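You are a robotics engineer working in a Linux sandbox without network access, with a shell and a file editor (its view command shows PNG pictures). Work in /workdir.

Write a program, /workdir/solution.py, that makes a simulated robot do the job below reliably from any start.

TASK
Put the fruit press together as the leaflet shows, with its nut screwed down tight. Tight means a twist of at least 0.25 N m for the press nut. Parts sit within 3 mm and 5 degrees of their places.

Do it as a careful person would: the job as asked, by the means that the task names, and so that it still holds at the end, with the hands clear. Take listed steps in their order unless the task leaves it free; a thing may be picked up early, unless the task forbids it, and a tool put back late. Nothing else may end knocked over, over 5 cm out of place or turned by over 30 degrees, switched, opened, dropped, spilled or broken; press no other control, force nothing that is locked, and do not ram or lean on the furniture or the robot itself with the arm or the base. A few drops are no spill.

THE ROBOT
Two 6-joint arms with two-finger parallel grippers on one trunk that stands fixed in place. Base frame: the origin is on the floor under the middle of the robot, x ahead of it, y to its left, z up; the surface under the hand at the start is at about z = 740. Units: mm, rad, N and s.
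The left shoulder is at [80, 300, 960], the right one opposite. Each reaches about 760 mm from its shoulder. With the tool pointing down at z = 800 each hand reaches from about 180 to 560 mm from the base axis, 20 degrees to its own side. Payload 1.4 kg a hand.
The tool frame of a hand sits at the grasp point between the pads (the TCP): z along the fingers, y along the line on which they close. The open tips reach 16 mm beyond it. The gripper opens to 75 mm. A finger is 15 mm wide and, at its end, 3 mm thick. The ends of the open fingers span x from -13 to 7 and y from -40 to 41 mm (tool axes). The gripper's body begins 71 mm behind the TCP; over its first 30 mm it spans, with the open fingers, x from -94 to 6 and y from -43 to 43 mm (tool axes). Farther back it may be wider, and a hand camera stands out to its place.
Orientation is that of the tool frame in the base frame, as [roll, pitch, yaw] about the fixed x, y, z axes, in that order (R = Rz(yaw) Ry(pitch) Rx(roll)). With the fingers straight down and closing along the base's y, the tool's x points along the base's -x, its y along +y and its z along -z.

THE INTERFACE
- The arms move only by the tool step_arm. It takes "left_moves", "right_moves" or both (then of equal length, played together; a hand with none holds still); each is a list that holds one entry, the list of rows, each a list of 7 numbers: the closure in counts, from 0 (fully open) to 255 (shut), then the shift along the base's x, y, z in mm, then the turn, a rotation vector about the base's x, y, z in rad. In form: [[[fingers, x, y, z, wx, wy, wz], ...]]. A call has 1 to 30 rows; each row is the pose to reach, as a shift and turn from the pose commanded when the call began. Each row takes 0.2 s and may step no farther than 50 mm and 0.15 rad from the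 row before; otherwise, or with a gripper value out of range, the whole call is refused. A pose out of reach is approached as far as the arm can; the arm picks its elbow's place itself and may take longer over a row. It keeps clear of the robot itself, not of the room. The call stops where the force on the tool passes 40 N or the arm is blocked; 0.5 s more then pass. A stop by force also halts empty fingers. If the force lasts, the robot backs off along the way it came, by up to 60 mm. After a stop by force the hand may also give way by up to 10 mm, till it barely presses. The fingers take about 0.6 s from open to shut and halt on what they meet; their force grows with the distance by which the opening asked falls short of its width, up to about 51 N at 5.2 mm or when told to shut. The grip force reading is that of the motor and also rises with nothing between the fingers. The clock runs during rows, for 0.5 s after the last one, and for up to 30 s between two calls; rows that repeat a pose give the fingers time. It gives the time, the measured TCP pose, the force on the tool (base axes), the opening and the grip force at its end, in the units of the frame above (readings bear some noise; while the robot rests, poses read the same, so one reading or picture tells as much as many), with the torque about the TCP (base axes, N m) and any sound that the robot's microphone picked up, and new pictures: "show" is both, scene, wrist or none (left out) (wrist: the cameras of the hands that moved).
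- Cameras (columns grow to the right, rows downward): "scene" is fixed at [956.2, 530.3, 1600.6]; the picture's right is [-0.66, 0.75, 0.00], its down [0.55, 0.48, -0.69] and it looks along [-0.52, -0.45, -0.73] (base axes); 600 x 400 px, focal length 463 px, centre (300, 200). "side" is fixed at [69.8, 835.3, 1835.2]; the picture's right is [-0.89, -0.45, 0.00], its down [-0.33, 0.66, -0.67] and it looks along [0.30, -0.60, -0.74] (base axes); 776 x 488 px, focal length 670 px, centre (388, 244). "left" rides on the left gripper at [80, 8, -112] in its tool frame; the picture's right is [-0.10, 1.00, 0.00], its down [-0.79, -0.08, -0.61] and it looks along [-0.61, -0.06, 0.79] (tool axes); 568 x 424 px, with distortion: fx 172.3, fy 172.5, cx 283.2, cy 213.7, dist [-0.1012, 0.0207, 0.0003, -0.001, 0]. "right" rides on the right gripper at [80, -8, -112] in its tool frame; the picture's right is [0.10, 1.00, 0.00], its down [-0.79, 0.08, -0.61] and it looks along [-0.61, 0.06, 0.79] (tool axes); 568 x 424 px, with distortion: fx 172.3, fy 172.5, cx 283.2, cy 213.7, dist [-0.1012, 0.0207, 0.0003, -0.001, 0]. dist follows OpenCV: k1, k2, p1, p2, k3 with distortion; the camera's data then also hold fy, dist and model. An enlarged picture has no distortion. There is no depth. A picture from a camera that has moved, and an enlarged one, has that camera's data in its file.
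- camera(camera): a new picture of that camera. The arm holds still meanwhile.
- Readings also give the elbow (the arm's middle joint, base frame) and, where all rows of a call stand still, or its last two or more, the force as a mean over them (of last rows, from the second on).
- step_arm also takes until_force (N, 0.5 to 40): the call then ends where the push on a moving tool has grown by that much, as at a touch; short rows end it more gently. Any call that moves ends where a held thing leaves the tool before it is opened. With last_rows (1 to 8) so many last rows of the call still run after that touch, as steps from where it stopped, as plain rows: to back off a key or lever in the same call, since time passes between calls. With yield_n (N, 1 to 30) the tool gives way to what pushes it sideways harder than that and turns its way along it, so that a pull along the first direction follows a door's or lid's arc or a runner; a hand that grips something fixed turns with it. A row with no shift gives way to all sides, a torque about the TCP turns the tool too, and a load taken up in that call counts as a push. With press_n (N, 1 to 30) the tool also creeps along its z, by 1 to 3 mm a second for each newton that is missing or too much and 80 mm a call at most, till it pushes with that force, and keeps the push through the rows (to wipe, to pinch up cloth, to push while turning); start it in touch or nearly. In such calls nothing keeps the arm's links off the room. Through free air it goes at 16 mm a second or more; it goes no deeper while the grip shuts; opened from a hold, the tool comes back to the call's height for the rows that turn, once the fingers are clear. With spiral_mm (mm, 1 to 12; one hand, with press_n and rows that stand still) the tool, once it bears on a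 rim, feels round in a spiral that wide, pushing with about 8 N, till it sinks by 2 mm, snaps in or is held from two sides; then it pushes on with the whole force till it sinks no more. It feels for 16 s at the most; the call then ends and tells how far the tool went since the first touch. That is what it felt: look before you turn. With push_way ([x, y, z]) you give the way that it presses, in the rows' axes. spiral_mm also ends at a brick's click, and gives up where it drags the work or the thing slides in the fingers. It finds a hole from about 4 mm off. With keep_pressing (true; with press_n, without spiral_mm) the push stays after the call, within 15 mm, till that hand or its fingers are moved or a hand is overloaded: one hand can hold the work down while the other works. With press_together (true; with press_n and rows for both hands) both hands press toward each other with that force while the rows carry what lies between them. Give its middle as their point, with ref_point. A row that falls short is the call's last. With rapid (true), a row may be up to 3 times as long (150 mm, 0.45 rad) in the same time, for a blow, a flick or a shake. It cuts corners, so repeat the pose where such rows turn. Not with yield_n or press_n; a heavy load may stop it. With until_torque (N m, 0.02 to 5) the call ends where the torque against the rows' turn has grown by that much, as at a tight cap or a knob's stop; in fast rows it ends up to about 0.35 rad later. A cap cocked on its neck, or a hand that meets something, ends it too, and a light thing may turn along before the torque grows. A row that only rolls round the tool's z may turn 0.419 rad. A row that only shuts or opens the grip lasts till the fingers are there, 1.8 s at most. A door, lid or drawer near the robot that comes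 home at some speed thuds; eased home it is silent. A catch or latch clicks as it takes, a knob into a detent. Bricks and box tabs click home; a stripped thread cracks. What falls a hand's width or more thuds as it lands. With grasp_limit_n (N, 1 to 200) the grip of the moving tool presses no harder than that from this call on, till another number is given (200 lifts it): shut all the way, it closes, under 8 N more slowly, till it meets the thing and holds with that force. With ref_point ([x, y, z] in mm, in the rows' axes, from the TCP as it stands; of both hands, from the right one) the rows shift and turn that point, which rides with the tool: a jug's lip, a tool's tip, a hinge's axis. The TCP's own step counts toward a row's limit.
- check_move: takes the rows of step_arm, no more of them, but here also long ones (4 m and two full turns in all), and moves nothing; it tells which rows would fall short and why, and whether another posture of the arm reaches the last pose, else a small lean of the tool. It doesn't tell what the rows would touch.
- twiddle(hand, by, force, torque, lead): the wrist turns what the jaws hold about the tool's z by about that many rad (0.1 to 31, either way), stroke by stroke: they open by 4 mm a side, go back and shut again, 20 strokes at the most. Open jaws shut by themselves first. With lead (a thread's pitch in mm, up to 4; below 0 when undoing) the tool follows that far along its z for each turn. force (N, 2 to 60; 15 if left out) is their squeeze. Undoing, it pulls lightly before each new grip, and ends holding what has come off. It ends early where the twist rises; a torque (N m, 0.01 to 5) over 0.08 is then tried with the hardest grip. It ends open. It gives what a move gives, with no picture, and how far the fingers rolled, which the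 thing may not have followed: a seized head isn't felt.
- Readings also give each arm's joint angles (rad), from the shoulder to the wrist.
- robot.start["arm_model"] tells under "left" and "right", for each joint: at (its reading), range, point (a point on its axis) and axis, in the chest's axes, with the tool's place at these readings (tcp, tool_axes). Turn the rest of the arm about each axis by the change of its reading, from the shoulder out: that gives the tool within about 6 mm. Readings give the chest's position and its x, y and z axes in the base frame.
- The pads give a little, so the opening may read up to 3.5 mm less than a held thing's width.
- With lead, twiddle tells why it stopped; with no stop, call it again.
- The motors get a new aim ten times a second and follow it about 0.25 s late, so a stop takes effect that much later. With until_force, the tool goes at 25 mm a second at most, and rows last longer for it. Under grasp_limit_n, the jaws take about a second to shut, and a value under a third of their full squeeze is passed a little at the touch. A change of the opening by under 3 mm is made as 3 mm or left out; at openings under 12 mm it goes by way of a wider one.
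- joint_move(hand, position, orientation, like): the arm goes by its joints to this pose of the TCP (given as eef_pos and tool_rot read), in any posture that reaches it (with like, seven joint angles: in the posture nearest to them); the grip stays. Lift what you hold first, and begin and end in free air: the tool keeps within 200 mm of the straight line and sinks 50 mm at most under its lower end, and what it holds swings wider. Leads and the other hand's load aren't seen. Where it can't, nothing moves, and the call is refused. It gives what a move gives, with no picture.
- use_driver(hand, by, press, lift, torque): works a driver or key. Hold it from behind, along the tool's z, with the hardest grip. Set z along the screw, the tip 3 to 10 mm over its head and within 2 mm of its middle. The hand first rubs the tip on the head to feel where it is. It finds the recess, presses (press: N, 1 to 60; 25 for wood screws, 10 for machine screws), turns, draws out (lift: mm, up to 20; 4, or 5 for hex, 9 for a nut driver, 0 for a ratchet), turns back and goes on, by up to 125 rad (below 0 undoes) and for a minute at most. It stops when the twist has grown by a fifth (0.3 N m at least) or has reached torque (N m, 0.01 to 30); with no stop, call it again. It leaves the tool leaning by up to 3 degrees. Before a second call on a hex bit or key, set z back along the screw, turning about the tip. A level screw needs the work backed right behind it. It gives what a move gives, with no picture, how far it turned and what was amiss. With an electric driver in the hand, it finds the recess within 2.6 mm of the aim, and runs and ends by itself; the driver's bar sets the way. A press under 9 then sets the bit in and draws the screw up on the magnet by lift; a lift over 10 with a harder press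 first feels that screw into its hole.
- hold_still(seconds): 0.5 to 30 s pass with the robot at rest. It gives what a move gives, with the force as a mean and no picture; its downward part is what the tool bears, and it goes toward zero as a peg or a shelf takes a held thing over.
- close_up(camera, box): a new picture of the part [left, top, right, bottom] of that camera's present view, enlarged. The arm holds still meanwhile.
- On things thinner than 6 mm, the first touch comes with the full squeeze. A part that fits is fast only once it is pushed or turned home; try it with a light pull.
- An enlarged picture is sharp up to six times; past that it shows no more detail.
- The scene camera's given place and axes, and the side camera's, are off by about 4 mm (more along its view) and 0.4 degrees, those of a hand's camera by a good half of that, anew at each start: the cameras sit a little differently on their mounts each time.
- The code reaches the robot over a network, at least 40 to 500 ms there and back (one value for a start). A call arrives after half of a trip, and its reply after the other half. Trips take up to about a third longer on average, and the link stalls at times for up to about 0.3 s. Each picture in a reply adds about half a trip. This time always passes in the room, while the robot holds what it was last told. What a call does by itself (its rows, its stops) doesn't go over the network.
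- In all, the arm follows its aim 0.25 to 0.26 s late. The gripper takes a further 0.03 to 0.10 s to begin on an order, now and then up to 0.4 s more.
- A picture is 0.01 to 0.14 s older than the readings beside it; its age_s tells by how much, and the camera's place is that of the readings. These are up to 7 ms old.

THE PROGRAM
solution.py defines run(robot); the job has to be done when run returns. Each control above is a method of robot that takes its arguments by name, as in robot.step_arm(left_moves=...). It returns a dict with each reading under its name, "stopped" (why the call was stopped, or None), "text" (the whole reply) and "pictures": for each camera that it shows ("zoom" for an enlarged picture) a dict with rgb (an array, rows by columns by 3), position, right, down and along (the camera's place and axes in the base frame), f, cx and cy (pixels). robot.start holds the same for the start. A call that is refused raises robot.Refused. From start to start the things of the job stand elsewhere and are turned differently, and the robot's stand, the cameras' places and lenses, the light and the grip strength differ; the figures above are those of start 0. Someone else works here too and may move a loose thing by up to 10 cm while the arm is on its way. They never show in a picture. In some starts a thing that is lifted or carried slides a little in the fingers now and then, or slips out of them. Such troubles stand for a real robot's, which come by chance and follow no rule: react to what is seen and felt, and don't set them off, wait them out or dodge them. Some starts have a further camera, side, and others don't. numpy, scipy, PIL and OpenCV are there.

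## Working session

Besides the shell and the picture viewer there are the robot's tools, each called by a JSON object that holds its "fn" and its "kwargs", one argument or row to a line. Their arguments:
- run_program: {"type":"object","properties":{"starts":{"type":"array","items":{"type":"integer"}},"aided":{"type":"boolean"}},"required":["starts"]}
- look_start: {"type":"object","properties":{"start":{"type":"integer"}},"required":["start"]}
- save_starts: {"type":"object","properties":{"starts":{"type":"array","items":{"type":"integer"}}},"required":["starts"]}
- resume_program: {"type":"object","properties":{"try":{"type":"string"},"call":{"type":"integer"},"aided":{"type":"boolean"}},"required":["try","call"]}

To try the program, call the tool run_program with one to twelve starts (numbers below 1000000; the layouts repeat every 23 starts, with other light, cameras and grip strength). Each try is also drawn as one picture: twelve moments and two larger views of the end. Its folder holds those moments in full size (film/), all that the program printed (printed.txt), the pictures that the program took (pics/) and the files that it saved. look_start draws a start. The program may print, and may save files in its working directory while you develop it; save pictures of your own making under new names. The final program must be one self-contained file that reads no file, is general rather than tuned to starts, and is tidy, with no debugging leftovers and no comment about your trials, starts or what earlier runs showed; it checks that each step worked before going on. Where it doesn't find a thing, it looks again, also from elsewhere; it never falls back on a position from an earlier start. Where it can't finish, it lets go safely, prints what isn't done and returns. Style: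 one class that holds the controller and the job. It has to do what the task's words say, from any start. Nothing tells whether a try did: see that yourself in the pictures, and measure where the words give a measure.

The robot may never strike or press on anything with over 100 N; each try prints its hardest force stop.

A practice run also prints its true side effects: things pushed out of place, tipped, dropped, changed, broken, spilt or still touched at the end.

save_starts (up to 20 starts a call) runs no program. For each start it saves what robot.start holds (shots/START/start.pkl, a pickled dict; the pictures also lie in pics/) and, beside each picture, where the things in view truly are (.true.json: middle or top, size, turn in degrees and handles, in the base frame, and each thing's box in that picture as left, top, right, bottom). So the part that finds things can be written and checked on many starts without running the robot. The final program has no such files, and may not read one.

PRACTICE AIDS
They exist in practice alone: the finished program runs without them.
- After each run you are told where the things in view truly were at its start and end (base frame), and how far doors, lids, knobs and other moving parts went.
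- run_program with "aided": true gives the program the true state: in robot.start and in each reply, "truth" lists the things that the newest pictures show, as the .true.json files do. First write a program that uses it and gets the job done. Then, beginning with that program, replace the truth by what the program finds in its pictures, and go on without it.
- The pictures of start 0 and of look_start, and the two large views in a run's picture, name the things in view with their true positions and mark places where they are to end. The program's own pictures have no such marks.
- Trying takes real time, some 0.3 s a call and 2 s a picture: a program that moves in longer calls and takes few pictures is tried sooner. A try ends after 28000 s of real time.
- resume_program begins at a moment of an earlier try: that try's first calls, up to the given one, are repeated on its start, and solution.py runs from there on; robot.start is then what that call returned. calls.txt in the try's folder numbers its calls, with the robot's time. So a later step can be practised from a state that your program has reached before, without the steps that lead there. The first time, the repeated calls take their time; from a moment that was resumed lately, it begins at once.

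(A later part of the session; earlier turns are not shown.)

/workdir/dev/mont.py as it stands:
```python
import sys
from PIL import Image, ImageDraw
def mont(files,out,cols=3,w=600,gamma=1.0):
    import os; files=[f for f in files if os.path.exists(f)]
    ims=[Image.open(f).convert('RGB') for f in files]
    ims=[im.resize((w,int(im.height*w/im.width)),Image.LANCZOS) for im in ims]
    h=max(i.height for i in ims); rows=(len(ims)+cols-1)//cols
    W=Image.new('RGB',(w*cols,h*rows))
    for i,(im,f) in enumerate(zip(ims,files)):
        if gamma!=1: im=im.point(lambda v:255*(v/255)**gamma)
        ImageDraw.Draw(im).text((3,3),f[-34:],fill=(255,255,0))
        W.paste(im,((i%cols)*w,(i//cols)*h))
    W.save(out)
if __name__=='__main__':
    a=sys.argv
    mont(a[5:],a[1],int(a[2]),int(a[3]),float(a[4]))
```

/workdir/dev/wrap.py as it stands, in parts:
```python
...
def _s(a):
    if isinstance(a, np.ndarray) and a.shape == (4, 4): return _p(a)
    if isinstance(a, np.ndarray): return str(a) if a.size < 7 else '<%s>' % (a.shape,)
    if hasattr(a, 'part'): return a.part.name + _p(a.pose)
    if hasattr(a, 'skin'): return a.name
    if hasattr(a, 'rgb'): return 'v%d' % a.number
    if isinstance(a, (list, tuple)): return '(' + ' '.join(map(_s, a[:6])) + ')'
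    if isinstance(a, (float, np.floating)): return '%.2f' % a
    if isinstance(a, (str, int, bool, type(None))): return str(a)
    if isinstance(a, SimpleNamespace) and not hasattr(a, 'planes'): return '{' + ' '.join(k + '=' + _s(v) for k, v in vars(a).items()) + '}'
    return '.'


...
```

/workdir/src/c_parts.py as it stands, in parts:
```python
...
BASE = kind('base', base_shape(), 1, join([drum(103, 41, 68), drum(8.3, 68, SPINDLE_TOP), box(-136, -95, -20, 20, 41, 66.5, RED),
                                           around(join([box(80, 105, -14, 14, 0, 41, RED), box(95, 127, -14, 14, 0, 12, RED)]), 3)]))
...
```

{"fn": "run_program", "kwargs": {
  "starts": [0,1,12],
  "aided": true
}}

```text
start 0: the program ran to its end; ended at 889 s after 491 calls; force stops 0; side effects: pr stave7 is still touched; pr hoop is still touched; picture: runs/009_start0/film.png
truly, at the start (base frame, mm): oak stave middle [504.0, 329.0, 798.0], turned -90.0 degrees; oak stave middle [504.0, 287.0, 798.0], turned -90.0 degrees; oak stave middle [504.0, 245.0, 798.0], turned -90.0 degrees; oak stave middle [504.0, 203.0, 798.0], turned -90.0 degrees; oak stave middle [504.0, 161.0, 798.0], turned -90.0 degrees; oak stave middle [530.0, -174.0, 798.0], turned -96.0 degrees; oak stave middle [526.0, -216.0, 798.0], turned -96.0 degrees; oak stave middle [522.0, -257.0, 798.0], turned -96.0 degrees; oak stave middle [518.0, -299.0, 798.0], turned -96.0 degrees; oak stave middle [513.0, -341.0, 798.0], turned -96.0 degrees; steel hoop middle [645.0, 303.0, 751.0], turned -83.0 degrees; half plate middle [390.0, -110.0, 761.0], turned -117.0 degrees; press block middle [621.0, -247.0, 773.0], turned -86.0 degrees; half plate middle [375.0, -368.0, 761.0], turned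 -88.0 degrees; press block middle [625.0, -346.0, 773.0], turned -74.0 degrees; thrust collar middle [372.0, 59.0, 748.0], turned -102.0 degrees
truly, at the end (base frame, mm): oak stave middle [520.0, 17.0, 835.0], turned -90.0 degrees; oak stave middle [584.0, -30.0, 835.0], turned -162.0 degrees; oak stave middle [456.0, -71.0, 835.0], turned -162.0 degrees; oak stave middle [456.0, -30.0, 835.0], turned 163.0 degrees; oak stave middle [560.0, 4.0, 835.0], turned -126.0 degrees; oak stave middle [479.0, -104.0, 836.0], turned -126.0 degrees; oak stave middle [481.0, 4.0, 835.0], turned -54.0 degrees; oak stave middle [509.0, -119.0, 862.0], turned -100.0 degrees; oak stave middle [559.0, -104.0, 835.0], turned -54.0 degrees; oak stave middle [584.0, -71.0, 835.0], turned -18.0 degrees; steel hoop middle [518.0, -51.0, 904.0], turned -105.0 degrees; half plate middle [490.0, -50.0, 806.0], turned 89.0 degrees; press block middle [521.0, -74.0, 840.0], turned -89.0 degrees; half plate middle [550.0, -49.0, 806.0], turned -90.0 degrees; press block middle [521.0, -23.0, 840.0], turned -90.0 degrees; thrust collar middle [372.0, 59.0, 748.0], turned -102.0 degrees
the fingers missed the hoop; trying again
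the hoop does not go into its place; trying again
 "solution.py", line 1403, in do_step
    self.recover()
    ~~~~~~~~~~~~^^
  File "solution.py", line 1503, in outer
    try: r = inner(self, *a, **kw)
             ~~~~~^^^^^^^^^^^^^^^^
  File "solution.py", line 1370, in recover
    raise RuntimeError('still holding')
RuntimeError: still holding

start 1: the program ran to its end; ended at 412 s after 248 calls; force stops 0; side effects: pr stave9 is still touched; picture: runs/009_start1/film.png
truly, at the start (base frame, mm): oak stave middle [521.0, 320.0, 798.0], turned -92.0 degrees; oak stave middle [520.0, 278.0, 798.0], turned -92.0 degrees; oak stave middle [518.0, 236.0, 798.0], turned -92.0 degrees; oak stave middle [517.0, 194.0, 798.0], turned -92.0 degrees; oak stave middle [516.0, 152.0, 798.0], turned -92.0 degrees; oak stave middle [487.0, -238.0, 798.0], turned -91.0 degrees; oak stave middle [486.0, -280.0, 798.0], turned -91.0 degrees; oak stave middle [486.0, -322.0, 798.0], turned -91.0 degrees; oak stave middle [485.0, -364.0, 798.0], turned -91.0 degrees; oak stave middle [485.0, -406.0, 798.0], turned -91.0 degrees; steel hoop middle [684.0, 297.0, 751.0], turned -81.0 degrees; half plate middle [409.0, -163.0, 761.0], turned -87.0 degrees; press block middle [603.0, -233.0, 773.0], turned -96.0 degrees; half plate middle [387.0, -385.0, 761.0], turned -110.0 degrees; press block middle [614.0, -321.0, 773.0], turned -75.0 degrees; thrust collar middle [436.0, 129.0, 748.0], turned -105.0 degrees
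truly, at the end (base frame, mm): oak stave middle [521.0, 320.0, 798.0], turned -92.0 degrees; oak stave middle [584.0, -29.0, 835.0], turned -162.0 degrees; oak stave middle [518.0, 236.0, 798.0], turned -92.0 degrees; oak stave middle [517.0, 194.0, 798.0], turned -92.0 degrees; oak stave middle [516.0, 152.0, 798.0], turned -92.0 degrees; oak stave middle [487.0, -238.0, 798.0], turned -91.0 degrees; oak stave middle [486.0, -280.0, 798.0], turned -91.0 degrees; oak stave middle [486.0, -322.0, 798.0], turned -91.0 degrees; oak stave middle [485.0, -364.0, 798.0], turned -91.0 degrees; oak stave middle [580.0, -71.0, 860.0], turned -19.0 degrees; steel hoop middle [684.0, 297.0, 751.0], turned -81.0 degrees; half plate middle [491.0, -51.0, 806.0], turned 90.0 degrees; press block middle [521.0, -25.0, 840.0], turned -90.0 degrees; half plate middle [550.0, -50.0, 806.0], turned -90.0 degrees; press block middle [521.0, -76.0, 840.0], turned -90.0 degrees; thrust collar middle [436.0, 129.0, 748.0], turned -105.0 degrees
the stave does not go into its place; trying again
 "solution.py", line 1403, in do_step
    self.recover()
    ~~~~~~~~~~~~^^
  File "solution.py", line 1503, in outer
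    try: r = inner(self, *a, **kw)
             ~~~~~^^^^^^^^^^^^^^^^
  File "solution.py", line 1370, in recover
    raise RuntimeError('still holding')
RuntimeError: still holding

start 12: the program ran to its end; ended at 793 s after 405 calls; force stops 0; side effects: pr stave4 is still touched; pr hoop is still touched; picture: runs/009_start12/film.png
truly, at the start (base frame, mm): oak stave middle [509.0, 307.0, 798.0], turned -89.0 degrees; oak stave middle [510.0, 265.0, 798.0], turned -89.0 degrees; oak stave middle [511.0, 223.0, 798.0], turned -89.0 degrees; oak stave middle [511.0, 181.0, 798.0], turned -89.0 degrees; oak stave middle [512.0, 139.0, 798.0], turned -89.0 degrees; oak stave middle [527.0, -209.0, 798.0], turned -98.0 degrees; oak stave middle [522.0, -250.0, 798.0], turned -98.0 degrees; oak stave middle [516.0, -292.0, 798.0], turned -98.0 degrees; oak stave middle [510.0, -334.0, 798.0], turned -98.0 degrees; oak stave middle [505.0, -375.0, 798.0], turned -98.0 degrees; steel hoop middle [660.0, 284.0, 751.0], turned -100.0 degrees; half plate middle [377.0, -245.0, 761.0], turned -95.0 degrees; press block middle [651.0, -243.0, 773.0], turned -91.0 degrees; half plate middle [394.0, -399.0, 761.0], turned -118.0 degrees; press block middle [644.0, -338.0, 773.0], turned -93.0 degrees; thrust collar middle [384.0, 94.0, 748.0], turned -81.0 degrees
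truly, at the end (base frame, mm): oak stave middle [456.0, -71.0, 835.0], turned -162.0 degrees; oak stave middle [520.0, 17.0, 835.0], turned -90.0 degrees; oak stave middle [583.0, -30.0, 835.0], turned -162.0 degrees; oak stave middle [456.0, -29.0, 835.0], turned 162.0 degrees; oak stave middle [560.0, 5.0, 855.0], turned -125.0 degrees; oak stave middle [481.0, -103.0, 835.0], turned -126.0 degrees; oak stave middle [481.0, 4.0, 835.0], turned -54.0 degrees; oak stave middle [520.0, -116.0, 835.0], turned -90.0 degrees; oak stave middle [560.0, -104.0, 835.0], turned -54.0 degrees; oak stave middle [583.0, -70.0, 835.0], turned -18.0 degrees; steel hoop middle [519.0, -51.0, 906.0], turned -121.0 degrees; half plate middle [490.0, -49.0, 806.0], turned 90.0 degrees; press block middle [521.0, -25.0, 840.0], turned -90.0 degrees; half plate middle [550.0, -50.0, 806.0], turned -90.0 degrees; press block middle [520.0, -75.0, 840.0], turned -91.0 degrees; thrust collar middle [384.0, 94.0, 748.0], turned -81.0 degrees
the hoop does not go into its place; trying again
 "solution.py", line 1403, in do_step
    self.recover()
    ~~~~~~~~~~~~^^
  File "solution.py", line 1503, in outer
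    try: r = inner(self, *a, **kw)
             ~~~~~^^^^^^^^^^^^^^^^
  File "solution.py", line 1370, in recover
    raise RuntimeError('still holding')
RuntimeError: still holding
```

```bash
cd /workdir && grep -n "STEP\|TROUBLE\|END" runs/009_start0/log.txt | head -40; sed -n '/=== STEP 0/,/=== STEP 2/p' runs/009_start0/log.txt | cut -c1-210
```

```text
61:  78.8   127  === STEP 0 after call 31
104: 128.2   195  === STEP 1 after call 55
148: 170.8   261  === STEP 2 after call 80
223: 247.2   373  === STEP 3 after call 119
263: 286.1   432  === STEP 4 after call 140
300: 314.3   481  === STEP 5 after call 159
338: 351.1   539  === STEP 6 after call 178
381: 393.5   606  === STEP 7 after call 202
425: 438.6   677  === STEP 8 after call 226
464: 475.1   731  === STEP 9 after call 246
507: 510.3   785  === STEP 10 after call 271
550: 551.7   845  === STEP 11 after call 295
595: 595.7   911  === STEP 12 after call 321
633: 625.3   960  === STEP 13 after call 341
672: 662.8  1015  === STEP 14 after call 361
715: 700.7  1073  === STEP 15 after call 386
730: 715.1  1088    TROUBLE the fingers missed the hoop
880: 888.6  1381    TROUBLE the hoop does not go into its place
882: 888.6  1381    TROUBLE still holding
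921: 888.6  1381  END cpu 52
  78.8   127  === STEP 0 after call 31
  78.8   127  do_step 0
  78.8   127   choose strainer ([-115.4 0.0 46.1 y0.0 t0.0])
  78.8   127    -> {thing=strainer[514.9 90.2 748.0 y30.9 t0.0] hand=left merit=3.70 start=[514.9 90.2 748.0 y30.9 t0.0] end=[-115.4 0.0 46.1 y-0.0 t0.0] shifts=[[ 0.  0. 34.]
 [ 0.  0. 23.]] final=True tool=[-0.0 4.3 40.6 y90.0 t165.0] width=.}
  78.8   127   take {thing=strainer[514.9 90.2 748.0 y30.9 t0.0] hand=left merit=3.70 start=[514.9 90.2 748.0 y30.9 t0.0] end=[-115.4 0.0 46.1 y-0.0 t0.0] shifts=[[ 0.  0. 34.]
 [ 0.  0. 23.]] final=True tool=[-0.0 4.3 40.6 y90.0 t165.0] width=.}
  78.8   127    travel left [512.7 93.9 828.6 y120.9 t165.0]
  78.8   127     park right
  94.9   139      . call 32 r 16 miss [-1.84 -0.88  0.41] F [ 1.   0.2 -0.2] open 75.0
 100.9   146     . call 33 l 25 miss [-0.32  1.01 -1.09] F [-4.7  1.5  0.2] open 17.4
 100.9   148    fit STRAINER (v15) sup 0.46 n 78 [-1.5 -0.7 0.1 | -0.4 0.6 -0.9] [513.3 89.6 748.1 y30.0 t0.7] 
 102.8   150    . call 35 l 1 miss [-0.25 -1.12 -0.19] F [-1.6  1.5  0.4] open 17.4
 104.4   151    . call 36 l 3 miss [-0.26  0.1  -0.38] F [ 0.2 -0.1  0.7] open 17.4
 105.6   154    . call 37 l 1 miss [ 0.62 -0.51  2.97] F [ 2.3 -1.1 -0.2] open 17.4
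 106.7   155    . call 38 l 1 miss [1.26 0.51 1.85] F [ 2.  -1.2  1.1] open 17.4
 108.0   158    . call 39 l 1 miss [-0.64  1.26 -1.77] F [ 4.2 -1.8 -1.2] open 17.4
 109.1   159    . call 40 l 1 miss [-2.5  0.5 -3.2] F [-2.2  1.8  0.2] open 17.4
 110.2   160    . call 41 l 1 miss [-0.02  0.   -1.01] F [ 0.1 -0.3  0.3] open 17.4
 113.4   165    . call 43 l 4 miss [-1.32  0.03 -1.51] F [ 0.2  0.2 -0.8] open 3.0
 113.4   165   put {thing=strainer[511.5 89.4 776.5 y29.9 t0.8] hand=left merit=3.70 start=[514.9 90.2 748.0 y30.9 t0.0] end=[-115.4 0.0 46.1 y-0.0 t0.0] shifts=[[ 0.  0. 34.]
 [ 0.  0. 23.]] final=True tool=[-0.0 4.3 40.6 y90.0 t165.0] width=.}
 113.4   165    travel left [398.7 -45.2 859.7 y89.9 t165.0]
 116.4   171     . call 44 l 10 miss [ 1.05 -1.4   0.77] F [-1.6 -0.1  0. ] open 3.0
 116.4   171    examine_hold left
 116.4   173     fit BASE (v16) sup 0.79 n 1386 [-0.1 -0.1 -0.3 | -0.1 0.0 -0.0] [514.0 -49.6 739.7 y-0.1 t0.1] 
 116.4   175     fit BASE (v17) sup 0.76 n 748 [-1.2 -2.4 0.4 | -0.2 0.1 -0.1] [513.0 -51.7 740.4 y-0.2 t0.2] 
 116.4   176     fit STRAINER (v16 v17) sup 0.68 n 74 [-0.4 1.7 3.0 | -0.1 0.3 -0.6] [400.0 -47.3 823.1 y-0.5 t0.1] 
 119.3   178    . call 47 l 2 miss [ 0.61  0.15 -0.1 ] F [ 0.7 -0.1  0.3] open 3.0
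 120.5   179    . call 48 l 1 miss [-0.36  0.74 -0.81] F [ 0.1  1.  -0.6] open 3.0
 120.5   179    lower left [398.4 -49.2 786.1 y-0.0 t0.0] 23.00
 122.0   182     . call 49 l 3 miss [-2.    0.27  0.88] F [ 0.2 -1.1  1.6] open 3.0
 123.7   185     . call 50 l 4 miss [-1.42  0.16  5.3 ] F [ 0.9 -1.3  5.6] open 3.0
 123.7   185     -> True
 123.7   185    leave left
 124.9   187     . call 51 l 1 miss [ 0.05 -0.16  1.01] F [ 0.9 -0.9  1.3] open 3.0
 128.2   191     . call 53 l 4 miss [-1.14  0.45 -0.79] F [-2.   1.3 -0.8] open 13.1
 128.2   191   sits {thing=strainer[397.0 -49.0 788.9 y0.1 t0.4] hand=left merit=3.70 start=[514.9 90.2 748.0 y30.9 t0.0] end=[-115.4 0.0 46.1 y-0.0 t0.0] shifts=[[ 0.  0. 34.]
 [ 0.  0. 23.]] final=True tool=[-0.0 4.3 40.6 y90.0 t165.0] width=.}
 128.2   193    fit BASE (v18) sup 0.79 n 1375 [-0.0 -0.1 -0.1 | -0.0 0.0 0.0] [513.8 -49.4 739.9 y-0.0 t0.0] 
 128.2   195    fit BASE (v19) sup 0.74 n 693 [-1.8 -2.0 0.8 | -0.1 0.1 -0.2] [512.0 -51.2 740.8 y-0.2 t0.1] 
 128.2   195    fit STRAINER (v18 v19) sup 0.73 n 127 [0.5 -1.1 -1.1 | -0.9 1.2 1.3] [397.1 -50.0 787.8 y1.4 t1.5] 
 128.2   195    -> .
 128.2   195  === STEP 1 after call 55
 128.2   195  do_step 1
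 128.2   195   choose half plate ([0.0 0.0 46.1 y0.0 t0.0] [0.0 0.0 46.1 y180.0 t0.0])
 128.2   195    -> {thing=half plate[337.9 -369.9 740.0 y1.4 t0.0] hand=right merit=2.78 start=[337.9 -369.9 740.0 y1.4 t0.0] end=[0.0 0.0 46.1 y-0.0 t0.0] shifts=[[12.   -0.01 40.  ]
 [ 0.    0.   25.  ]] final=True tool=[33.0 -10.0 46.0 y90.0 t155.0] width=.}
 128.2   195   take {thing=half plate[337.9 -369.9 740.0 y1.4 t0.0] hand=right merit=2.78 start=[337.9 -369.9 740.0 y1.4 t0.0] end=[0.0 0.0 46.1 y-0.0 t0.0] shifts=[[12.   -0.01 40.  ]
 [ 0.    0.   25.  ]] final=True tool=[33.0 -10.0 46.0 y90.0 t155.0] width=.}
 128.2   195    travel right [371.1 -379.1 826.0 y91.4 t155.0]
 128.2   195     park left
 136.3   201      . call 56 l 27 miss [-1.67 -1.53  2.83] F [ 0.  -0.7 -0.6] open 13.1
 140.1   206     . call 57 r 14 miss [ 0.82  0.21 -1.43] F [-1.3 -0.3  0.2] open 48.0
 140.1   207    fit PLATE (v20) sup 0.82 n 120 [-2.7 0.1 -0.9 | -0.0 0.0 0.7] [335.2 -369.8 739.1 y2.1 t0.0] TRUE-EST [10.28  0.69  0.95] yaw -88.0 tilt 0
 141.9   209    . call 59 r 1 miss [ 1.77  0.39 -0.04] F [0.4 0.2 1.2] open 48.0
 143.5   210    . call 60 r 3 miss [-0.44  0.78 -0.46] F [0.9 0.8 1.3] open 48.0
 144.6   212    . call 61 r 1 miss [-0.59 -0.06  0.38] F [-0.9  1.   0.6] open 48.0
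 147.8   217    . call 63 r 4 miss [-1.17 -0.61 -0.77] F [ 0.4 -0.5 -1.6] open 33.3
 147.8   217   put {thing=half plate[333.9 -370.5 768.1 y1.9 t0.3] hand=right merit=2.78 start=[337.9 -369.9 740.0 y1.4 t0.0] end=[0.0 0.0 46.1 y-0.0 t0.0] shifts=[[12.   -0.01 40.  ]
 [ 0.    0.   25.  ]] final=True tool=[33.0 -10.0 46.0 y90.0 t155.0] width=.}
 147.8   217    travel right [558.4 -59.0 872.5 y90.0 t154.8]
 153.6   226     . call 64 r 23 miss [-0.28  3.23  0.7 ] F [-2.8 -0.5 -0.6] open 33.3
 153.6   226    examine_hold right
 153.6   228     fit BASE (v21) sup 0.76 n 1167 [-0.1 -0.1 -0.2 | -0.0 0.0 0.0] [513.3 -49.2 739.8 y-0.0 t0.0] 
 153.6   231     fit BASE (v22) sup 0.78 n 669 [-1.0 0.8 -1.0 | -0.3 0.4 0.2] [512.4 -48.3 739.0 y0.2 t0.5] 
 153.6   231     fit PLATE (v21 v22) sup 0.73 n 316 [-0.5 0.5 0.3 | -0.1 1.2 0.0] [525.7 -46.9 828.3 y0.0 t0.6] TRUE-EST [ 5.62 -1.06 -0.97] yaw -90.0 tilt 0
 156.7   234    . call 67 r 2 miss [ 0.22 -1.41 -1.05] F [ 5.   0.9 -1. ] open 33.3
 157.8   236    . call 68 r 1 miss [-0.11 -1.08 -1.71] F [ 3.5  0.7 -0.6] open 33.3
 158.9   238    . call 69 r 1 miss [-0.08 -1.13 -1.61] F [ 3.3  1.  -1.4] open 33.3
 160.0   239    . call 70 r 1 miss [-0.45 -0.5  -1.52] F [ 3.7 -0.2 -1.7] open 33.3
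 161.1   241    . call 71 r 1 miss [-0.99 -0.2  -1.55] F [ 0.3 -0.4 -1.5] open 33.3
 162.2   242    . call 72 r 1 miss [ 0.55 -0.21  2.6 ] F [ 1.  -0.3 -1.4] open 33.3
 163.3   245    . call 73 r 1 miss [ 2.02 -0.21  1.48] F [ 3.3  0.3 -0.3] open 33.3
 163.3   245    lower right [514.1 -49.3 786.1 y0.0 t0.0] 25.00
 164.9   247     . call 74 r 3 miss [0.93 0.48 1.67] F [ 2.5 -0.4 -0.3] open 33.3
 166.6   250     . call 75 r 4 miss [0.23 0.71 1.59] F [ 0.5  0.  -0.1] open 33.3
 166.6   250     -> True
 166.6   250    leave right
 167.7   251     . call 76 r 1 miss [ 0.   -0.16  0.56] F [-0.1  0.3 -0.4] open 33.3
 170.8   256     . call 78 r 4 miss [-0.78 -2.24 -3.76] F [-2.4 -0.6 -0.5] open 43.2
 170.8   256   sits {thing=half plate[514.3 -48.6 785.2 y0.1 t0.3] hand=right merit=2.78 start=[337.9 -369.9 740.0 y1.4 t0.0] end=[0.0 0.0 46.1 y-0.0 t0.0] shifts=[[12.   -0.01 40.  ]
 [ 0.    0.   25.  ]] final=True tool=[33.0 -10.0 46.0 y90.0 t155.0] width=.}
 170.8   258    fit BASE (v23) sup 0.75 n 1231 [-0.0 -0.0 -0.1 | -0.0 -0.0 0.0] [514.1 -49.3 739.9 y0.0 t0.0] 
 170.8   260    fit BASE (v24) sup 0.71 n 836 [-0.8 0.0 -0.3 | -0.0 0.0 0.1] [513.3 -49.3 739.7 y0.1 t0.0] 
 170.8   261    fit PLATE (v23 v24) sup 0.79 n 316 [0.4 0.0 0.5 | -0.0 0.9 0.2] [514.7 -48.6 785.7 y0.3 t0.7] TRUE-EST [ 5.54 -0.54 -0.38] yaw -90.0 tilt 0
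 170.8   261    -> .
 170.8   261  === STEP 2 after call 80
```

View /workdir/runs/009_start0/film.png

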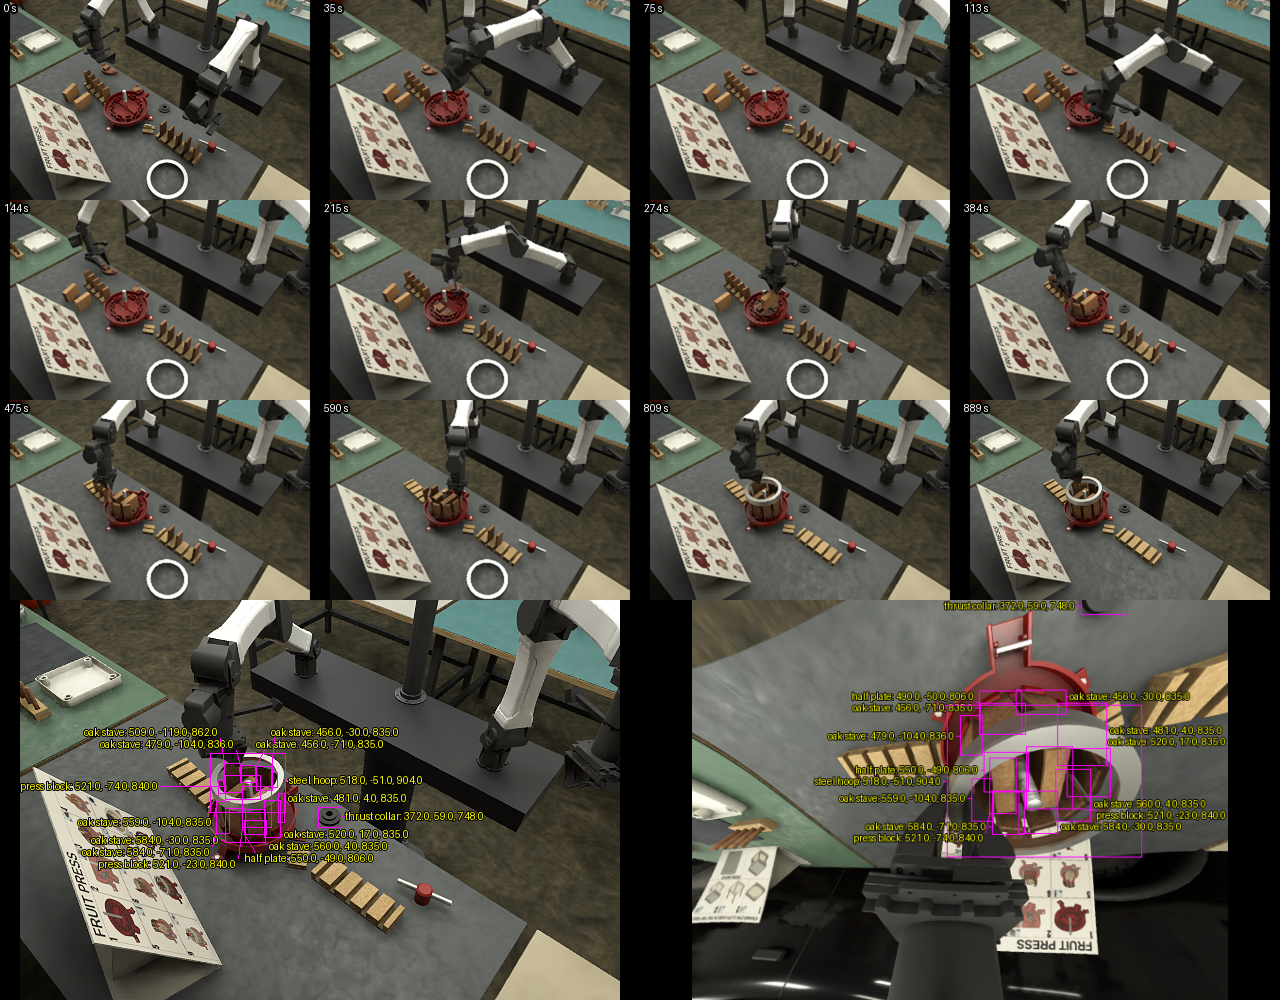

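```bash
cd /workdir && sed -i 's/    if isinstance(a, np.ndarray): return str(a) if a.size < 7/    if isinstance(a, np.ndarray): return str(a.ravel()) if a.size < 7/' dev/wrap.py && cat > dev/lg.sh <<'E'
#!/bin/bash
# lg.sh RUN STEP [STEP2]: compact log of steps
f=/workdir/runs/$1/log.txt
sed -n "/=== STEP $2 /,/=== STEP $((${3:-$2}+1)) /p" $f | grep -v "^ \[\|fit BASE\|do_step\| take {\| put {\| sits {\|choose" | cut -c14-${W:-190}
E
chmod +x dev/lg.sh; dev/lg.sh 009_start0 15 | head -75
```

```text
 === STEP 15 after call 386
   -> {thing=hoop[638.9 304.9 740.0 y8.0 t0.0] hand=left merit=3.91 start=[638.9 304.9 740.0 y78.0 t0.0] end=[0.0 0.0 126.1 y70.0 t0.0] shifts=[[ 0.  0. 36.]
   travel left [647.5 375.1 805.1 y168.0 t150.0]
    . call 387 l 15 miss [-2.27 -0.28 -0.92] F [-5.1 -0.6 -0.3] open 32.2
   fit HOOP (v92) sup 0.68 n 172 [-1.6 0.8 -3.6 | -0.0 -0.2 -2.3] [637.3 305.6 736.4 y75.7 t0.2] TRUE-EST [ 7.74 -2.65  3.07] yaw -83.0 tilt 0
   . call 389 l 2 miss [ 0.9  -0.71 -0.67] F [-6.7 -0.5  0.6] open 32.2
   . call 390 l 3 miss [-0.98 -0.93  2.32] F [0.9 0.3 0.4] open 32.2
   . call 391 l 1 miss [-1.25 -0.93 -2.42] F [-5.2 -0.6  0.6] open 32.2
   . call 392 l 1 miss [-1.35 -0.92 -1.13] F [-2.8 -0.2  0.1] open 32.2
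   . call 393 l 1 miss [ 0.21 -0.13 -0.67] F [ 2.3  0.  -1.1] open 32.2
   TROUBLE the fingers missed the hoop
  recover
   . call 396 l 4 miss [-0.6  -1.1  -2.13] F [ 0.8 -0.1 -1.1] open 23.4
  hunt hoop[637.3 305.6 736.4 y75.7 t0.2]
   travel left [573.7 296.0 942.5 y-179.5 t154.2]
    . call 397 l 10 miss [-1.24 -0.19  1.71] F [-3.   1.  -1.4] open 74.7
   find hoop (((v93 v94) <(2112, 3)>))
    -> ([628.4 306.7 740.0 y3.8 t0.0])
   -> {thing=hoop[628.4 306.7 740.0 y3.8 t0.0] hand=left merit=3.91 start=[628.4 306.7 740.0 y73.8 t0.0] end=[0.0 0.0 126.1 y70.0 t0.0] shifts=[[ 0.  0. 36.]
   travel left [642.1 376.2 805.1 y163.8 t150.0]
    . call 400 l 9 miss [-0.27  0.85  0.62] F [-5.4 -1.4 -0.3] open 31.5
   fit HOOP (v95) sup 0.69 n 173 [1.0 -1.6 -3.5 | -0.0 -0.2 0.9] [629.4 305.1 736.5 y74.7 t0.2] TRUE-EST [ 7.64 -2.13  2.99] yaw -89.0 tilt 0
   . call 402 l 2 miss [-2.56  1.38 -3.84] F [-2.7  0.  -0.4] open 31.5
   . call 403 l 1 miss [2.77 2.75 5.  ] F [-5.3 -1.2 -0.1] open 31.5
   . call 404 l 1 miss [-1.27  0.83 -1.59] F [-4.  -0.2 -0.3] open 31.5
   . call 405 l 3 miss [-0.23  0.4  -1.16] F [-5.8 -1.   1.1] open 31.5
   . call 407 l 4 miss [ 8.49 -1.11  8.86] F [ 1.9  0.  -3.3] open 13.6
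   travel left [532.5 19.3 930.0 y160.0 t150.0]
    . call 408 l 14 miss [ 2.06 -7.46 11.98] F [ 4.3 -2.4 -0.3] open 13.6
   examine_hold left
    fit HOOP (v96 v97) sup 0.58 n 220 [-4.0 0.6 7.2 | -2.9 1.5 -0.8] [512.5 -55.5 921.2 y69.2 t4.2] TRUE-EST [ 6.5  -2.36 -1.68] yaw -96.0 tilt 4
   . call 411 l 3 miss [ 3.01 -2.83  6.11] F [-2.1  0.9 -1.9] open 13.6
   . call 412 l 1 miss [ 1.03 -1.59  3.06] F [-2.8  2.1 -2.2] open 13.6
   . call 413 l 1 miss [ 1.57 -2.16  3.25] F [-3.1  3.2 -3.7] open 13.6
   . call 414 l 1 miss [ 2.05 -1.37  3.36] F [ 0.2  0.  -1.2] open 13.6
   . call 415 l 1 miss [-0.82 -1.1  -0.71] F [-1.5  1.5 -1.5] open 13.6
   . call 416 l 1 miss [ 2.59 -0.9   2.65] F [ 1.7 -1.9 -1.6] open 13.6
   . call 417 l 1 miss [-0.91 -1.03 -2.45] F [ 4.4 -1.9 -0.5] open 13.6
   . call 418 l 1 miss [-0.57  0.46 -2.58] F [-0.9  0.5 -1.7] open 13.6
   . call 419 l 1 miss [-0.99 -0.17 -1.52] F [-1.4  0.8 -3.7] open 13.6
   . call 420 l 1 miss [ 0.08  0.49 -0.94] F [-2.4  1.4 -2.5] open 13.6
   lower left [514.1 -49.0 866.1 y70.0 t0.0] 25.00
    . call 421 l 3 miss [ 0.93 -2.01  4.46] F [ 3.5 -2.9 -0.9] open 13.6
    jiggle left [535.0 18.0 907.2 y158.8 t149.4] 3
     . call 422 l 17 miss [-2.74  5.04 -9.59] F [ 3.  -1.1 -0.8] open 13.6
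    . call 423 l 3 miss [ 0.74  0.16 11.38] F [ 3.7 -3.1  0.9] open 13.6
    jiggle left [535.0 18.0 897.6 y158.8 t149.4] 3
     . call 424 l 17 miss [-1.82  5.06 -0.72] F [ 0.8 -1.   0.1] open 13.6
    jiggle left [535.0 18.0 894.9 y158.8 t149.4] 6
     . call 425 l 17 miss [-1.83  5.72 -0.19] F [-1.   1.3  4.7] open 13.6
    jiggle left [535.0 18.0 892.7 y158.8 t149.4] 9
     . call 426 l 17 miss [-1.76  6.34  0.3 ] F [ 1.7 -2.3  8. ] open 13.6
    -> True
   leave left
    . call 427 l 1 miss [ 0.41 -0.26  2.09] F [ 2.1 -3.   4.6] open 13.6
    . call 429 l 4 miss [-3.52  3.91 -6.63] F [-4.   2.1 -0.1] open 23.7
   fit HOOP (v98 v99) sup 0.58 n 322 [1.4 -2.8 -1.2 | -1.5 0.5 -2.0] [513.7 -45.5 867.2 y67.5 t1.0] TRUE-EST [ 4.3  -1.26 -1.66] yaw -95.0 tilt 0
   -> .
   -> {thing=hoop[513.7 -45.5 867.2 y67.5 t1.0] hand=right merit=3.94 start=[513.7 -45.5 867.2 y-102.5 t1.0] end=[0.0 0.0 126.1 y-110.0 t0.0] shifts=[[ 0.  0. 36.]
   travel right [495.0 -114.0 926.8 y167.3 t170.0]
    park left
     . call 432 l 25 miss [-3.99 -1.45  1.8 ] F [ 1.4 -0.1  1.6] open 23.7
    . call 433 r 24 miss [-0.16  1.88 -4.04] F [-5.8 -2.3 -0.9] open 32.2
   fit HOOP (v100) sup 0.48 n 186 [-0.2 -1.2 -2.4 | -0.2 0.8 0.5] [513.5 -46.8 864.8 y-102.0 t1.1] TRUE-EST [ 4.38 -0.06  0.71] yaw -95.0 tilt 0
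   . call 435 r 1 miss [ 0.03  0.17 -0.85] F [-6.  -2.5 -1.1] open 32.2
   . call 436 r 3 miss [ 0.11 -1.5   0.43] F [ 2.1  0.7 -0.8] open 32.2
   . call 437 r 1 miss [-1.99 -0.29 -3.23] F [-4.4 -2.9 -1.4] open 32.2
   . call 438 r 1 miss [ 0.51 -1.45  2.44] F [-4.5 -1.9 -1.2] open 32.2
   . call 439 r 1 miss [-0.83  0.39 -1.59] F [5.4 2.3 0.4] open 32.2
   . call 441 r 4 miss [1.26 2.13 2.29] F [-4.8 -1.8 -3.9] open 14.6
   travel right [486.2 -113.9 921.1 y160.0 t170.1]
    . call 442 r 5 miss [1.6  2.88 9.38] F [ 3.3  2.  -0.5] open 14.6
   examine_hold right
    fit HOOP (v101 v102) sup 0.60 n 280 [2.2 -0.8 6.4 | 1.0 -2.7 -0.4] [517.8 -47.0 917.9 y-110.4 t4.2] TRUE-EST [ 5.93  0.36 -1.37] yaw -105.0 tilt 4
   . call 445 r 2 miss [2.94 0.66 3.44] F [ 0.3  0.2 -1.8] open 14.6
```

```bash
cd /workdir && dev/lg.sh 009_start1 6 | head -70
```

```text
 === STEP 6 after call 200
   -> {thing=stave[491.9 -406.6 748.0 y89.3 t0.0] hand=right merit=3.72 start=[491.9 -406.6 748.0 y89.3 t0.0] end=[63.9 -20.8 46.1 y162.0 t0.0] shifts=[[ 0.  0. 36.]
   travel right [490.1 -406.5 879.9 y179.3 t135.0]
    park left
     . call 201 l 26 miss [0.64 0.6  0.61] F [2.1 1.3 0.9] open 18.9
    . call 202 r 15 miss [-0.75  0.84 -1.82] F [0.6 0.1 0.8] open 24.3
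   fit STAVE (v49) sup 0.62 n 101 [-3.7 -0.5 0.2 | 0.0 -0.1 0.9] [488.2 -407.1 748.2 y90.1 t0.1] TRUE-EST [-3.13  1.1  -0.17] yaw -91.0 tilt 0
   . call 204 r 1 miss [0.33 0.7  1.42] F [ 1.2 -0.8  1.5] open 24.3
   . call 205 r 4 miss [-0.88  0.31 -2.17] F [0.5 0.4 1.3] open 24.3
   . call 207 r 4 miss [-0.09 -0.77  0.57] F [-0.7  0.3 -1.9] open 9.0
   travel right [590.5 -72.4 914.5 y-108.0 t135.5]
    . call 208 r 23 miss [-1.17  0.99 -1.03] F [-3.5 -0.8 -1. ] open 9.0
   examine_hold right
    fit STAVE (v50 v51) sup 0.75 n 75 [-0.7 -4.1 2.0 | -3.0 0.7 0.3] [589.8 -72.6 824.0 y162.3 t3.2] TRUE-EST [-6.45  1.87 -4.88] yaw -18.0 tilt 1
   . call 211 r 2 miss [ 0.76 -0.8   1.07] F [5.9 1.5 0.9] open 9.0
   . call 212 r 1 miss [ 1.52 -0.58  0.9 ] F [3.3 0.4 3. ] open 9.0
   . call 213 r 1 miss [ 0.9 -0.2  0.6] F [-2.2  0.3  0.5] open 9.0
   lower right [591.5 -69.4 786.1 y162.0 t0.0] 24.00
    . call 214 r 3 miss [ 3.46  4.01 10.52] F [-4.5 -0.2  2.5] open 9.0
    jiggle right [590.2 -73.1 898.0 y-108.7 t132.4] 3
     . call 215 r 17 miss [1.96 2.02 2.08] F [-2.4 -0.3  2.1] open 9.0
    jiggle right [590.2 -73.1 898.1 y-108.7 t132.4] 6
     . call 216 r 17 miss [1.49 0.97 0.68] F [-0.6 -0.9  6.5] open 9.0
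    jiggle right [590.2 -73.1 896.7 y-108.7 t132.4] 9
     . call 217 r 17 miss [1.22 0.41 0.88] F [-1.8 -1.1  9.5] open 9.0
    -> False
   . call 218 r 1 miss [0.41 1.57 3.67] F [-5.6 -0.5 -0.9] open 9.0
   examine_hold right
    fit STAVE (v52 v53) sup 0.74 n 80 [0.4 1.9 -1.2 | 0.7 -0.1 0.5] [592.4 -65.9 819.1 y162.7 t1.3] TRUE-EST [-7.33  0.09 -3.12] yaw -18.0 tilt 3
   . call 221 r 1 miss [-0.75 -1.75 -2.71] F [ 4.8  0.4 -0.3] open 9.0
   . call 222 r 1 miss [-0.83 -0.48 -1.18] F [-4.4 -1.7 -0.6] open 9.0
   . call 223 r 1 miss [ 0.01 -1.81 -0.26] F [6.2 0.4 0.4] open 9.0
   . call 224 r 1 miss [-0.79 -0.73 -1.49] F [ 2.9 -1.2  2.9] open 9.0
   . call 225 r 1 miss [-0.86 -0.76 -1.59] F [-1.5 -0.7  0.8] open 9.0
   . call 226 r 1 miss [-1.21 -0.36 -0.9 ] F [ 0.4 -0.8 -0.4] open 9.0
   . call 227 r 1 miss [-0.18 -2.51 -1.82] F [-5.7 -0.7 -0.8] open 9.0
   . call 228 r 1 miss [0.72 0.95 2.3 ] F [ 0.1 -0.4 -0.7] open 9.0
   lower right [591.5 -69.4 786.1 y162.0 t0.0] 24.00
    . call 229 r 3 miss [ 4.27  0.9  10.09] F [-4.6 -1.8  2.1] open 9.0
    jiggle right [589.8 -73.9 898.8 y-109.0 t133.1] 3
     . call 230 r 17 miss [2.3  2.29 1.77] F [-3.8 -1.4  1.3] open 9.0
    jiggle right [589.8 -73.9 898.6 y-109.0 t133.1] 6
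     . call 231 r 17 miss [2.32 1.06 1.08] F [-1.5 -0.5  5.9] open 9.0
    jiggle right [589.8 -73.9 897.7 y-109.0 t133.1] 9
     . call 232 r 17 miss [1.9  0.88 1.  ] F [ 1.3  0.3 10.6] open 9.0
    -> False
   . call 233 r 1 miss [-2.68  2.48 -3.43] F [-2.6 -1.6 -1.9] open 9.0
   examine_hold right
    fit STAVE (v54 v55) sup 0.74 n 81 [-0.4 -0.3 0.2 | -0.7 0.4 0.4] [589.2 -67.5 813.7 y162.7 t1.1] TRUE-EST [-7.06  0.15 -3.74] yaw -18.0 tilt 2
   . call 236 r 1 miss [1.16 2.11 3.28] F [3.4 1.3 0.1] open 9.0
   . call 237 r 1 miss [0.51 1.1  0.71] F [4.2 0.6 0.2] open 9.0
   . call 238 r 1 miss [1.43 2.65 0.63] F [-0.9 -1.3  0.7] open 9.0
   . call 239 r 1 miss [2.2  1.23 0.93] F [-0.4  0.5 -0.8] open 9.0
   . call 240 r 1 miss [1.75 1.35 1.24] F [ 4.1  1.8 -1. ] open 9.0
   . call 241 r 1 miss [1.73 0.93 0.62] F [3.5 0.8 1.8] open 9.0
   . call 242 r 1 miss [0.81 3.18 1.  ] F [ 0.3  0.6 -0.6] open 9.0
   . call 243 r 1 miss [0.51 0.66 0.24] F [-4.6 -1.4 -0.6] open 9.0
   lower right [591.5 -69.4 786.1 y162.0 t0.0] 24.00
    . call 244 r 3 miss [ 3.63  2.75 10.9 ] F [ 2.7 -0.1  3.3] open 9.0
    jiggle right [589.5 -74.8 899.4 y-109.1 t132.3] 3
     . call 245 r 17 miss [0.93 0.2  1.33] F [-0.9  0.1  3.1] open 9.0
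    jiggle right [589.5 -74.8 898.7 y-109.1 t132.3] 6
     . call 246 r 17 miss [ 0.36 -0.36  0.36] F [-3.6 -1.3  5.5] open 9.0
    jiggle right [589.5 -74.8 897.1 y-109.1 t132.3] 9
     . call 247 r 17 miss [-0.01 -1.19  1.39] F [-0.7 -1.1  9. ] open 9.0
    -> False
   . call 248 r 1 miss [-4.11 -1.85 -0.6 ] F [-1.7 -0.5 -1.7] open 9.0
   TROUBLE the stave does not go into its place
  recover
   TROUBLE still holding
```

```bash
cd /workdir && mkdir -p pics && f=runs/009_start1/fits && python dev/mont.py pics/m001.png 3 540 1 $f/050_STAVE.jpg $f/051_STAVE.jpg $f/051_BASE.jpg $f/053_STAVE.jpg $f/053_BASE.jpg $f/049_STAVE.jpg; grep "fit " runs/009_start1/log.txt | cut -c14-170 | tail -42
```

```text
   fit PLATE (v25) sup 0.78 n 246 [0.0 1.5 -0.9 | 0.2 -0.9 0.1] [386.1 -162.3 739.1 y3.1 t0.9] TRUE-EST [-6.26 -2.17  0.42] yaw -87.0 tilt 0
    fit PLATE (v26) sup 0.67 n 236 [0.2 0.1 0.6 | -0.1 -0.0 0.1] [414.2 -192.6 763.8 y89.9 t0.4] TRUE-EST [-5.4  -2.93 -0.74] yaw 0.0 tilt 1
    fit PLATE (v27) sup 0.67 n 236 [0.0 -0.1 0.0 | -0.1 -0.0 0.1] [415.0 -193.0 749.5 y90.3 t0.2] TRUE-EST [-5.83 -2.59 -0.34] yaw 0.0 tilt 1
    fit PLATE (v28) sup 0.67 n 235 [0.0 0.0 0.0 | 0.1 -0.1 0.0] [414.1 -192.6 750.6 y90.4 t0.2] TRUE-EST [-5.93 -2.98  0.5 ] yaw 0.0 tilt 1
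   fit PLATE (v29) sup 0.71 n 220 [-1.1 -3.2 -0.1 | -0.5 0.3 0.1] [415.1 -195.9 740.6 y89.9 t0.6] TRUE-EST [-5.28  0.19 -0.35] yaw 0.0 tilt 0
    fit BASE (v30) sup 0.72 n 1065 [0.0 -0.0 -0.0 | 0.0 -0.0 0.0] [527.0 -48.6 740.0 y-0.0 t0.0] 
    fit BASE (v31) sup 0.67 n 794 [-1.1 -0.2 -0.4 | -0.0 0.1 0.0] [525.8 -48.7 739.6 y-0.0 t0.1] 
    fit PLATE (v30 v31) sup 0.72 n 367 [-0.8 0.1 0.9 | 0.1 -0.3 -0.2] [515.6 -45.4 828.4 y-179.5 t0.7] TRUE-EST [-6.93 -1.2  -1.15] yaw 91.0 tilt 0
   fit BASE (v32) sup 0.72 n 1039 [0.0 -0.0 0.0 | -0.0 0.0 0.0] [526.9 -48.6 740.0 y-0.0 t0.0] 
   fit BASE (v33) sup 0.73 n 974 [0.3 -0.3 0.9 | -0.1 0.0 0.1] [527.2 -48.8 740.9 y0.1 t0.1] 
   fit PLATE (v32 v33) sup 0.74 n 315 [0.8 0.6 0.0 | 0.2 -0.6 0.1] [528.0 -49.3 786.0 y-180.0 t0.7] TRUE-EST [-7.26 -1.67 -0.65] yaw 90.0 tilt 0
   fit BLOCK (v34) sup 0.76 n 122 [-0.1 -0.7 -0.7 | -0.2 -0.7 0.2] [610.5 -233.1 739.3 y83.9 t0.8] TRUE-EST [-7.11 -0.03  0.67] yaw -96.0 tilt 0
    fit BASE (v35) sup 0.73 n 1184 [0.0 -0.0 0.0 | -0.0 0.0 0.0] [527.0 -48.6 740.0 y-0.0 t0.0] 
    fit BASE (v36) sup 0.71 n 884 [-0.1 0.2 0.4 | 0.1 0.1 -0.2] [526.9 -48.3 740.4 y-0.2 t0.2] 
    fit BLOCK (v35 v36) sup 0.67 n 179 [-1.4 0.8 -0.3 | 0.9 0.6 0.3] [526.1 -17.3 844.1 y90.3 t1.0] TRUE-EST [-7.41 -2.21 -1.07] yaw -90.0 tilt 1
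   fit BASE (v37) sup 0.74 n 1152 [0.0 -0.0 0.0 | -0.0 -0.0 0.0] [527.0 -48.5 740.0 y-0.0 t0.0] 
   fit BASE (v38) sup 0.71 n 860 [0.6 -0.9 1.0 | 0.1 0.0 -0.1] [527.6 -49.4 741.0 y-0.2 t0.1] 
   fit BLOCK (v37 v38) sup 0.65 n 204 [0.5 -1.1 0.1 | 0.4 0.1 -0.1] [527.4 -23.0 807.4 y89.9 t0.5] TRUE-EST [-6.48 -1.73 -0.39] yaw -90.0 tilt 0
   fit BLOCK (v39) sup 0.76 n 119 [-4.4 -2.1 -0.2 | -0.3 0.0 0.8] [617.0 -323.0 739.8 y105.4 t0.3] TRUE-EST [-3.01  1.81  0.16] yaw -75.0 tilt 0
    fit BASE (v40) sup 0.71 n 981 [-0.0 -0.0 0.0 | -0.0 0.0 0.0] [527.1 -48.5 740.0 y-0.0 t0.0] 
    fit BASE (v41) sup 0.70 n 823 [-0.7 0.3 -0.0 | 0.1 0.1 0.0] [526.4 -48.1 740.0 y0.0 t0.1] 
    fit BLOCK (v40 v41) sup 0.59 n 180 [2.9 0.3 -1.9 | 0.5 -0.1 -0.2] [531.2 -79.4 841.3 y89.9 t0.9] TRUE-EST [-7.16 -1.05 -0.31] yaw -90.0 tilt 1
   fit BASE (v42) sup 0.71 n 995 [0.0 -0.0 0.0 | -0.0 0.0 0.0] [527.2 -48.5 740.0 y-0.0 t0.0] 
   fit BASE (v43) sup 0.70 n 808 [0.1 0.3 0.2 | 0.0 -0.0 -0.0] [527.3 -48.1 740.2 y-0.0 t0.0] 
   fit BLOCK (v42 v43) sup 0.56 n 235 [-0.0 0.8 1.3 | 0.4 -0.4 -0.2] [528.2 -74.8 807.7 y89.7 t0.7] TRUE-EST [-6.89 -0.95 -0.68] yaw -90.0 tilt 0
   fit STAVE (v44) sup 0.72 n 85 [1.7 -0.4 2.9 | 0.2 0.2 0.4] [526.5 279.9 750.9 y88.4 t0.3] TRUE-EST [-6.68 -1.65 -2.85] yaw -92.0 tilt 0
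    fit BASE (v45) sup 0.72 n 1128 [0.0 0.0 0.0 | 0.0 -0.0 -0.0] [527.2 -48.4 740.0 y-0.0 t0.0] 
    fit BASE (v46) sup 0.75 n 427 [-0.5 0.1 -1.9 | 0.1 0.2 0.1] [526.6 -48.4 738.1 y0.1 t0.2] 
    fit STAVE (v45 v46) sup 0.77 n 169 [-0.2 -1.2 -0.5 | -0.7 0.2 0.0] [591.6 -27.4 821.4 y18.0 t0.7] TRUE-EST [-7.31 -1.23 -1.39] yaw -162.0 tilt 0
   fit BASE (v47) sup 0.73 n 1119 [0.0 -0.0 0.0 | 0.0 -0.0 -0.0] [527.4 -48.5 740.0 y-0.0 t0.0] 
   fit BASE (v48) sup 0.74 n 441 [-0.3 -0.6 -0.3 | -0.0 0.1 0.0] [527.1 -49.2 739.7 y0.0 t0.1] 
   fit STAVE (v47 v48) sup 0.75 n 143 [0.9 -0.2 0.6 | 0.2 -0.4 0.2] [592.0 -28.2 786.6 y17.9 t0.1] TRUE-EST [-7.87 -1.88 -1.65] yaw -162.0 tilt 0
   fit STAVE (v49) sup 0.62 n 101 [-3.7 -0.5 0.2 | 0.0 -0.1 0.9] [488.2 -407.1 748.2 y90.1 t0.1] TRUE-EST [-3.13  1.1  -0.17] yaw -91.0 tilt 0
    fit BASE (v50) sup 0.68 n 781 [0.0 -0.0 0.0 | -0.0 0.0 -0.0] [527.6 -48.6 740.0 y-0.0 t0.0] 
    fit BASE (v51) sup 0.72 n 563 [-0.5 -0.0 -0.7 | 0.1 0.1 0.1] [527.1 -48.6 739.3 y0.0 t0.1] 
    fit STAVE (v50 v51) sup 0.75 n 75 [-0.7 -4.1 2.0 | -3.0 0.7 0.3] [589.8 -72.6 824.0 y162.3 t3.2] TRUE-EST [-6.45  1.87 -4.88] yaw -18.0 tilt 1
    fit BASE (v52) sup 0.69 n 742 [-0.0 0.0 0.0 | 0.0 0.0 -0.0] [527.6 -48.6 740.0 y-0.0 t0.0] 
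    fit BASE (v53) sup 0.72 n 498 [-0.1 0.0 -0.5 | 0.0 0.0 -0.0] [527.5 -48.6 739.5 y-0.1 t0.1] 
    fit STAVE (v52 v53) sup 0.74 n 80 [0.4 1.9 -1.2 | 0.7 -0.1 0.5] [592.4 -65.9 819.1 y162.7 t1.3] TRUE-EST [-7.33  0.09 -3.12] yaw -18.0 tilt 3
    fit BASE (v54) sup 0.69 n 740 [-0.0 0.0 0.0 | 0.0 0.0 -0.0] [527.6 -48.6 740.0 y-0.0 t0.0] 
    fit BASE (v55) sup 0.71 n 521 [-1.0 0.4 -0.9 | 0.1 0.1 0.0] [526.6 -48.2 739.1 y-0.0 t0.1] 
    fit STAVE (v54 v55) sup 0.74 n 81 [-0.4 -0.3 0.2 | -0.7 0.4 0.4] [589.2 -67.5 813.7 y162.7 t1.1] TRUE-EST [-7.06  0.15 -3.74] yaw -18.0 tilt 2
```

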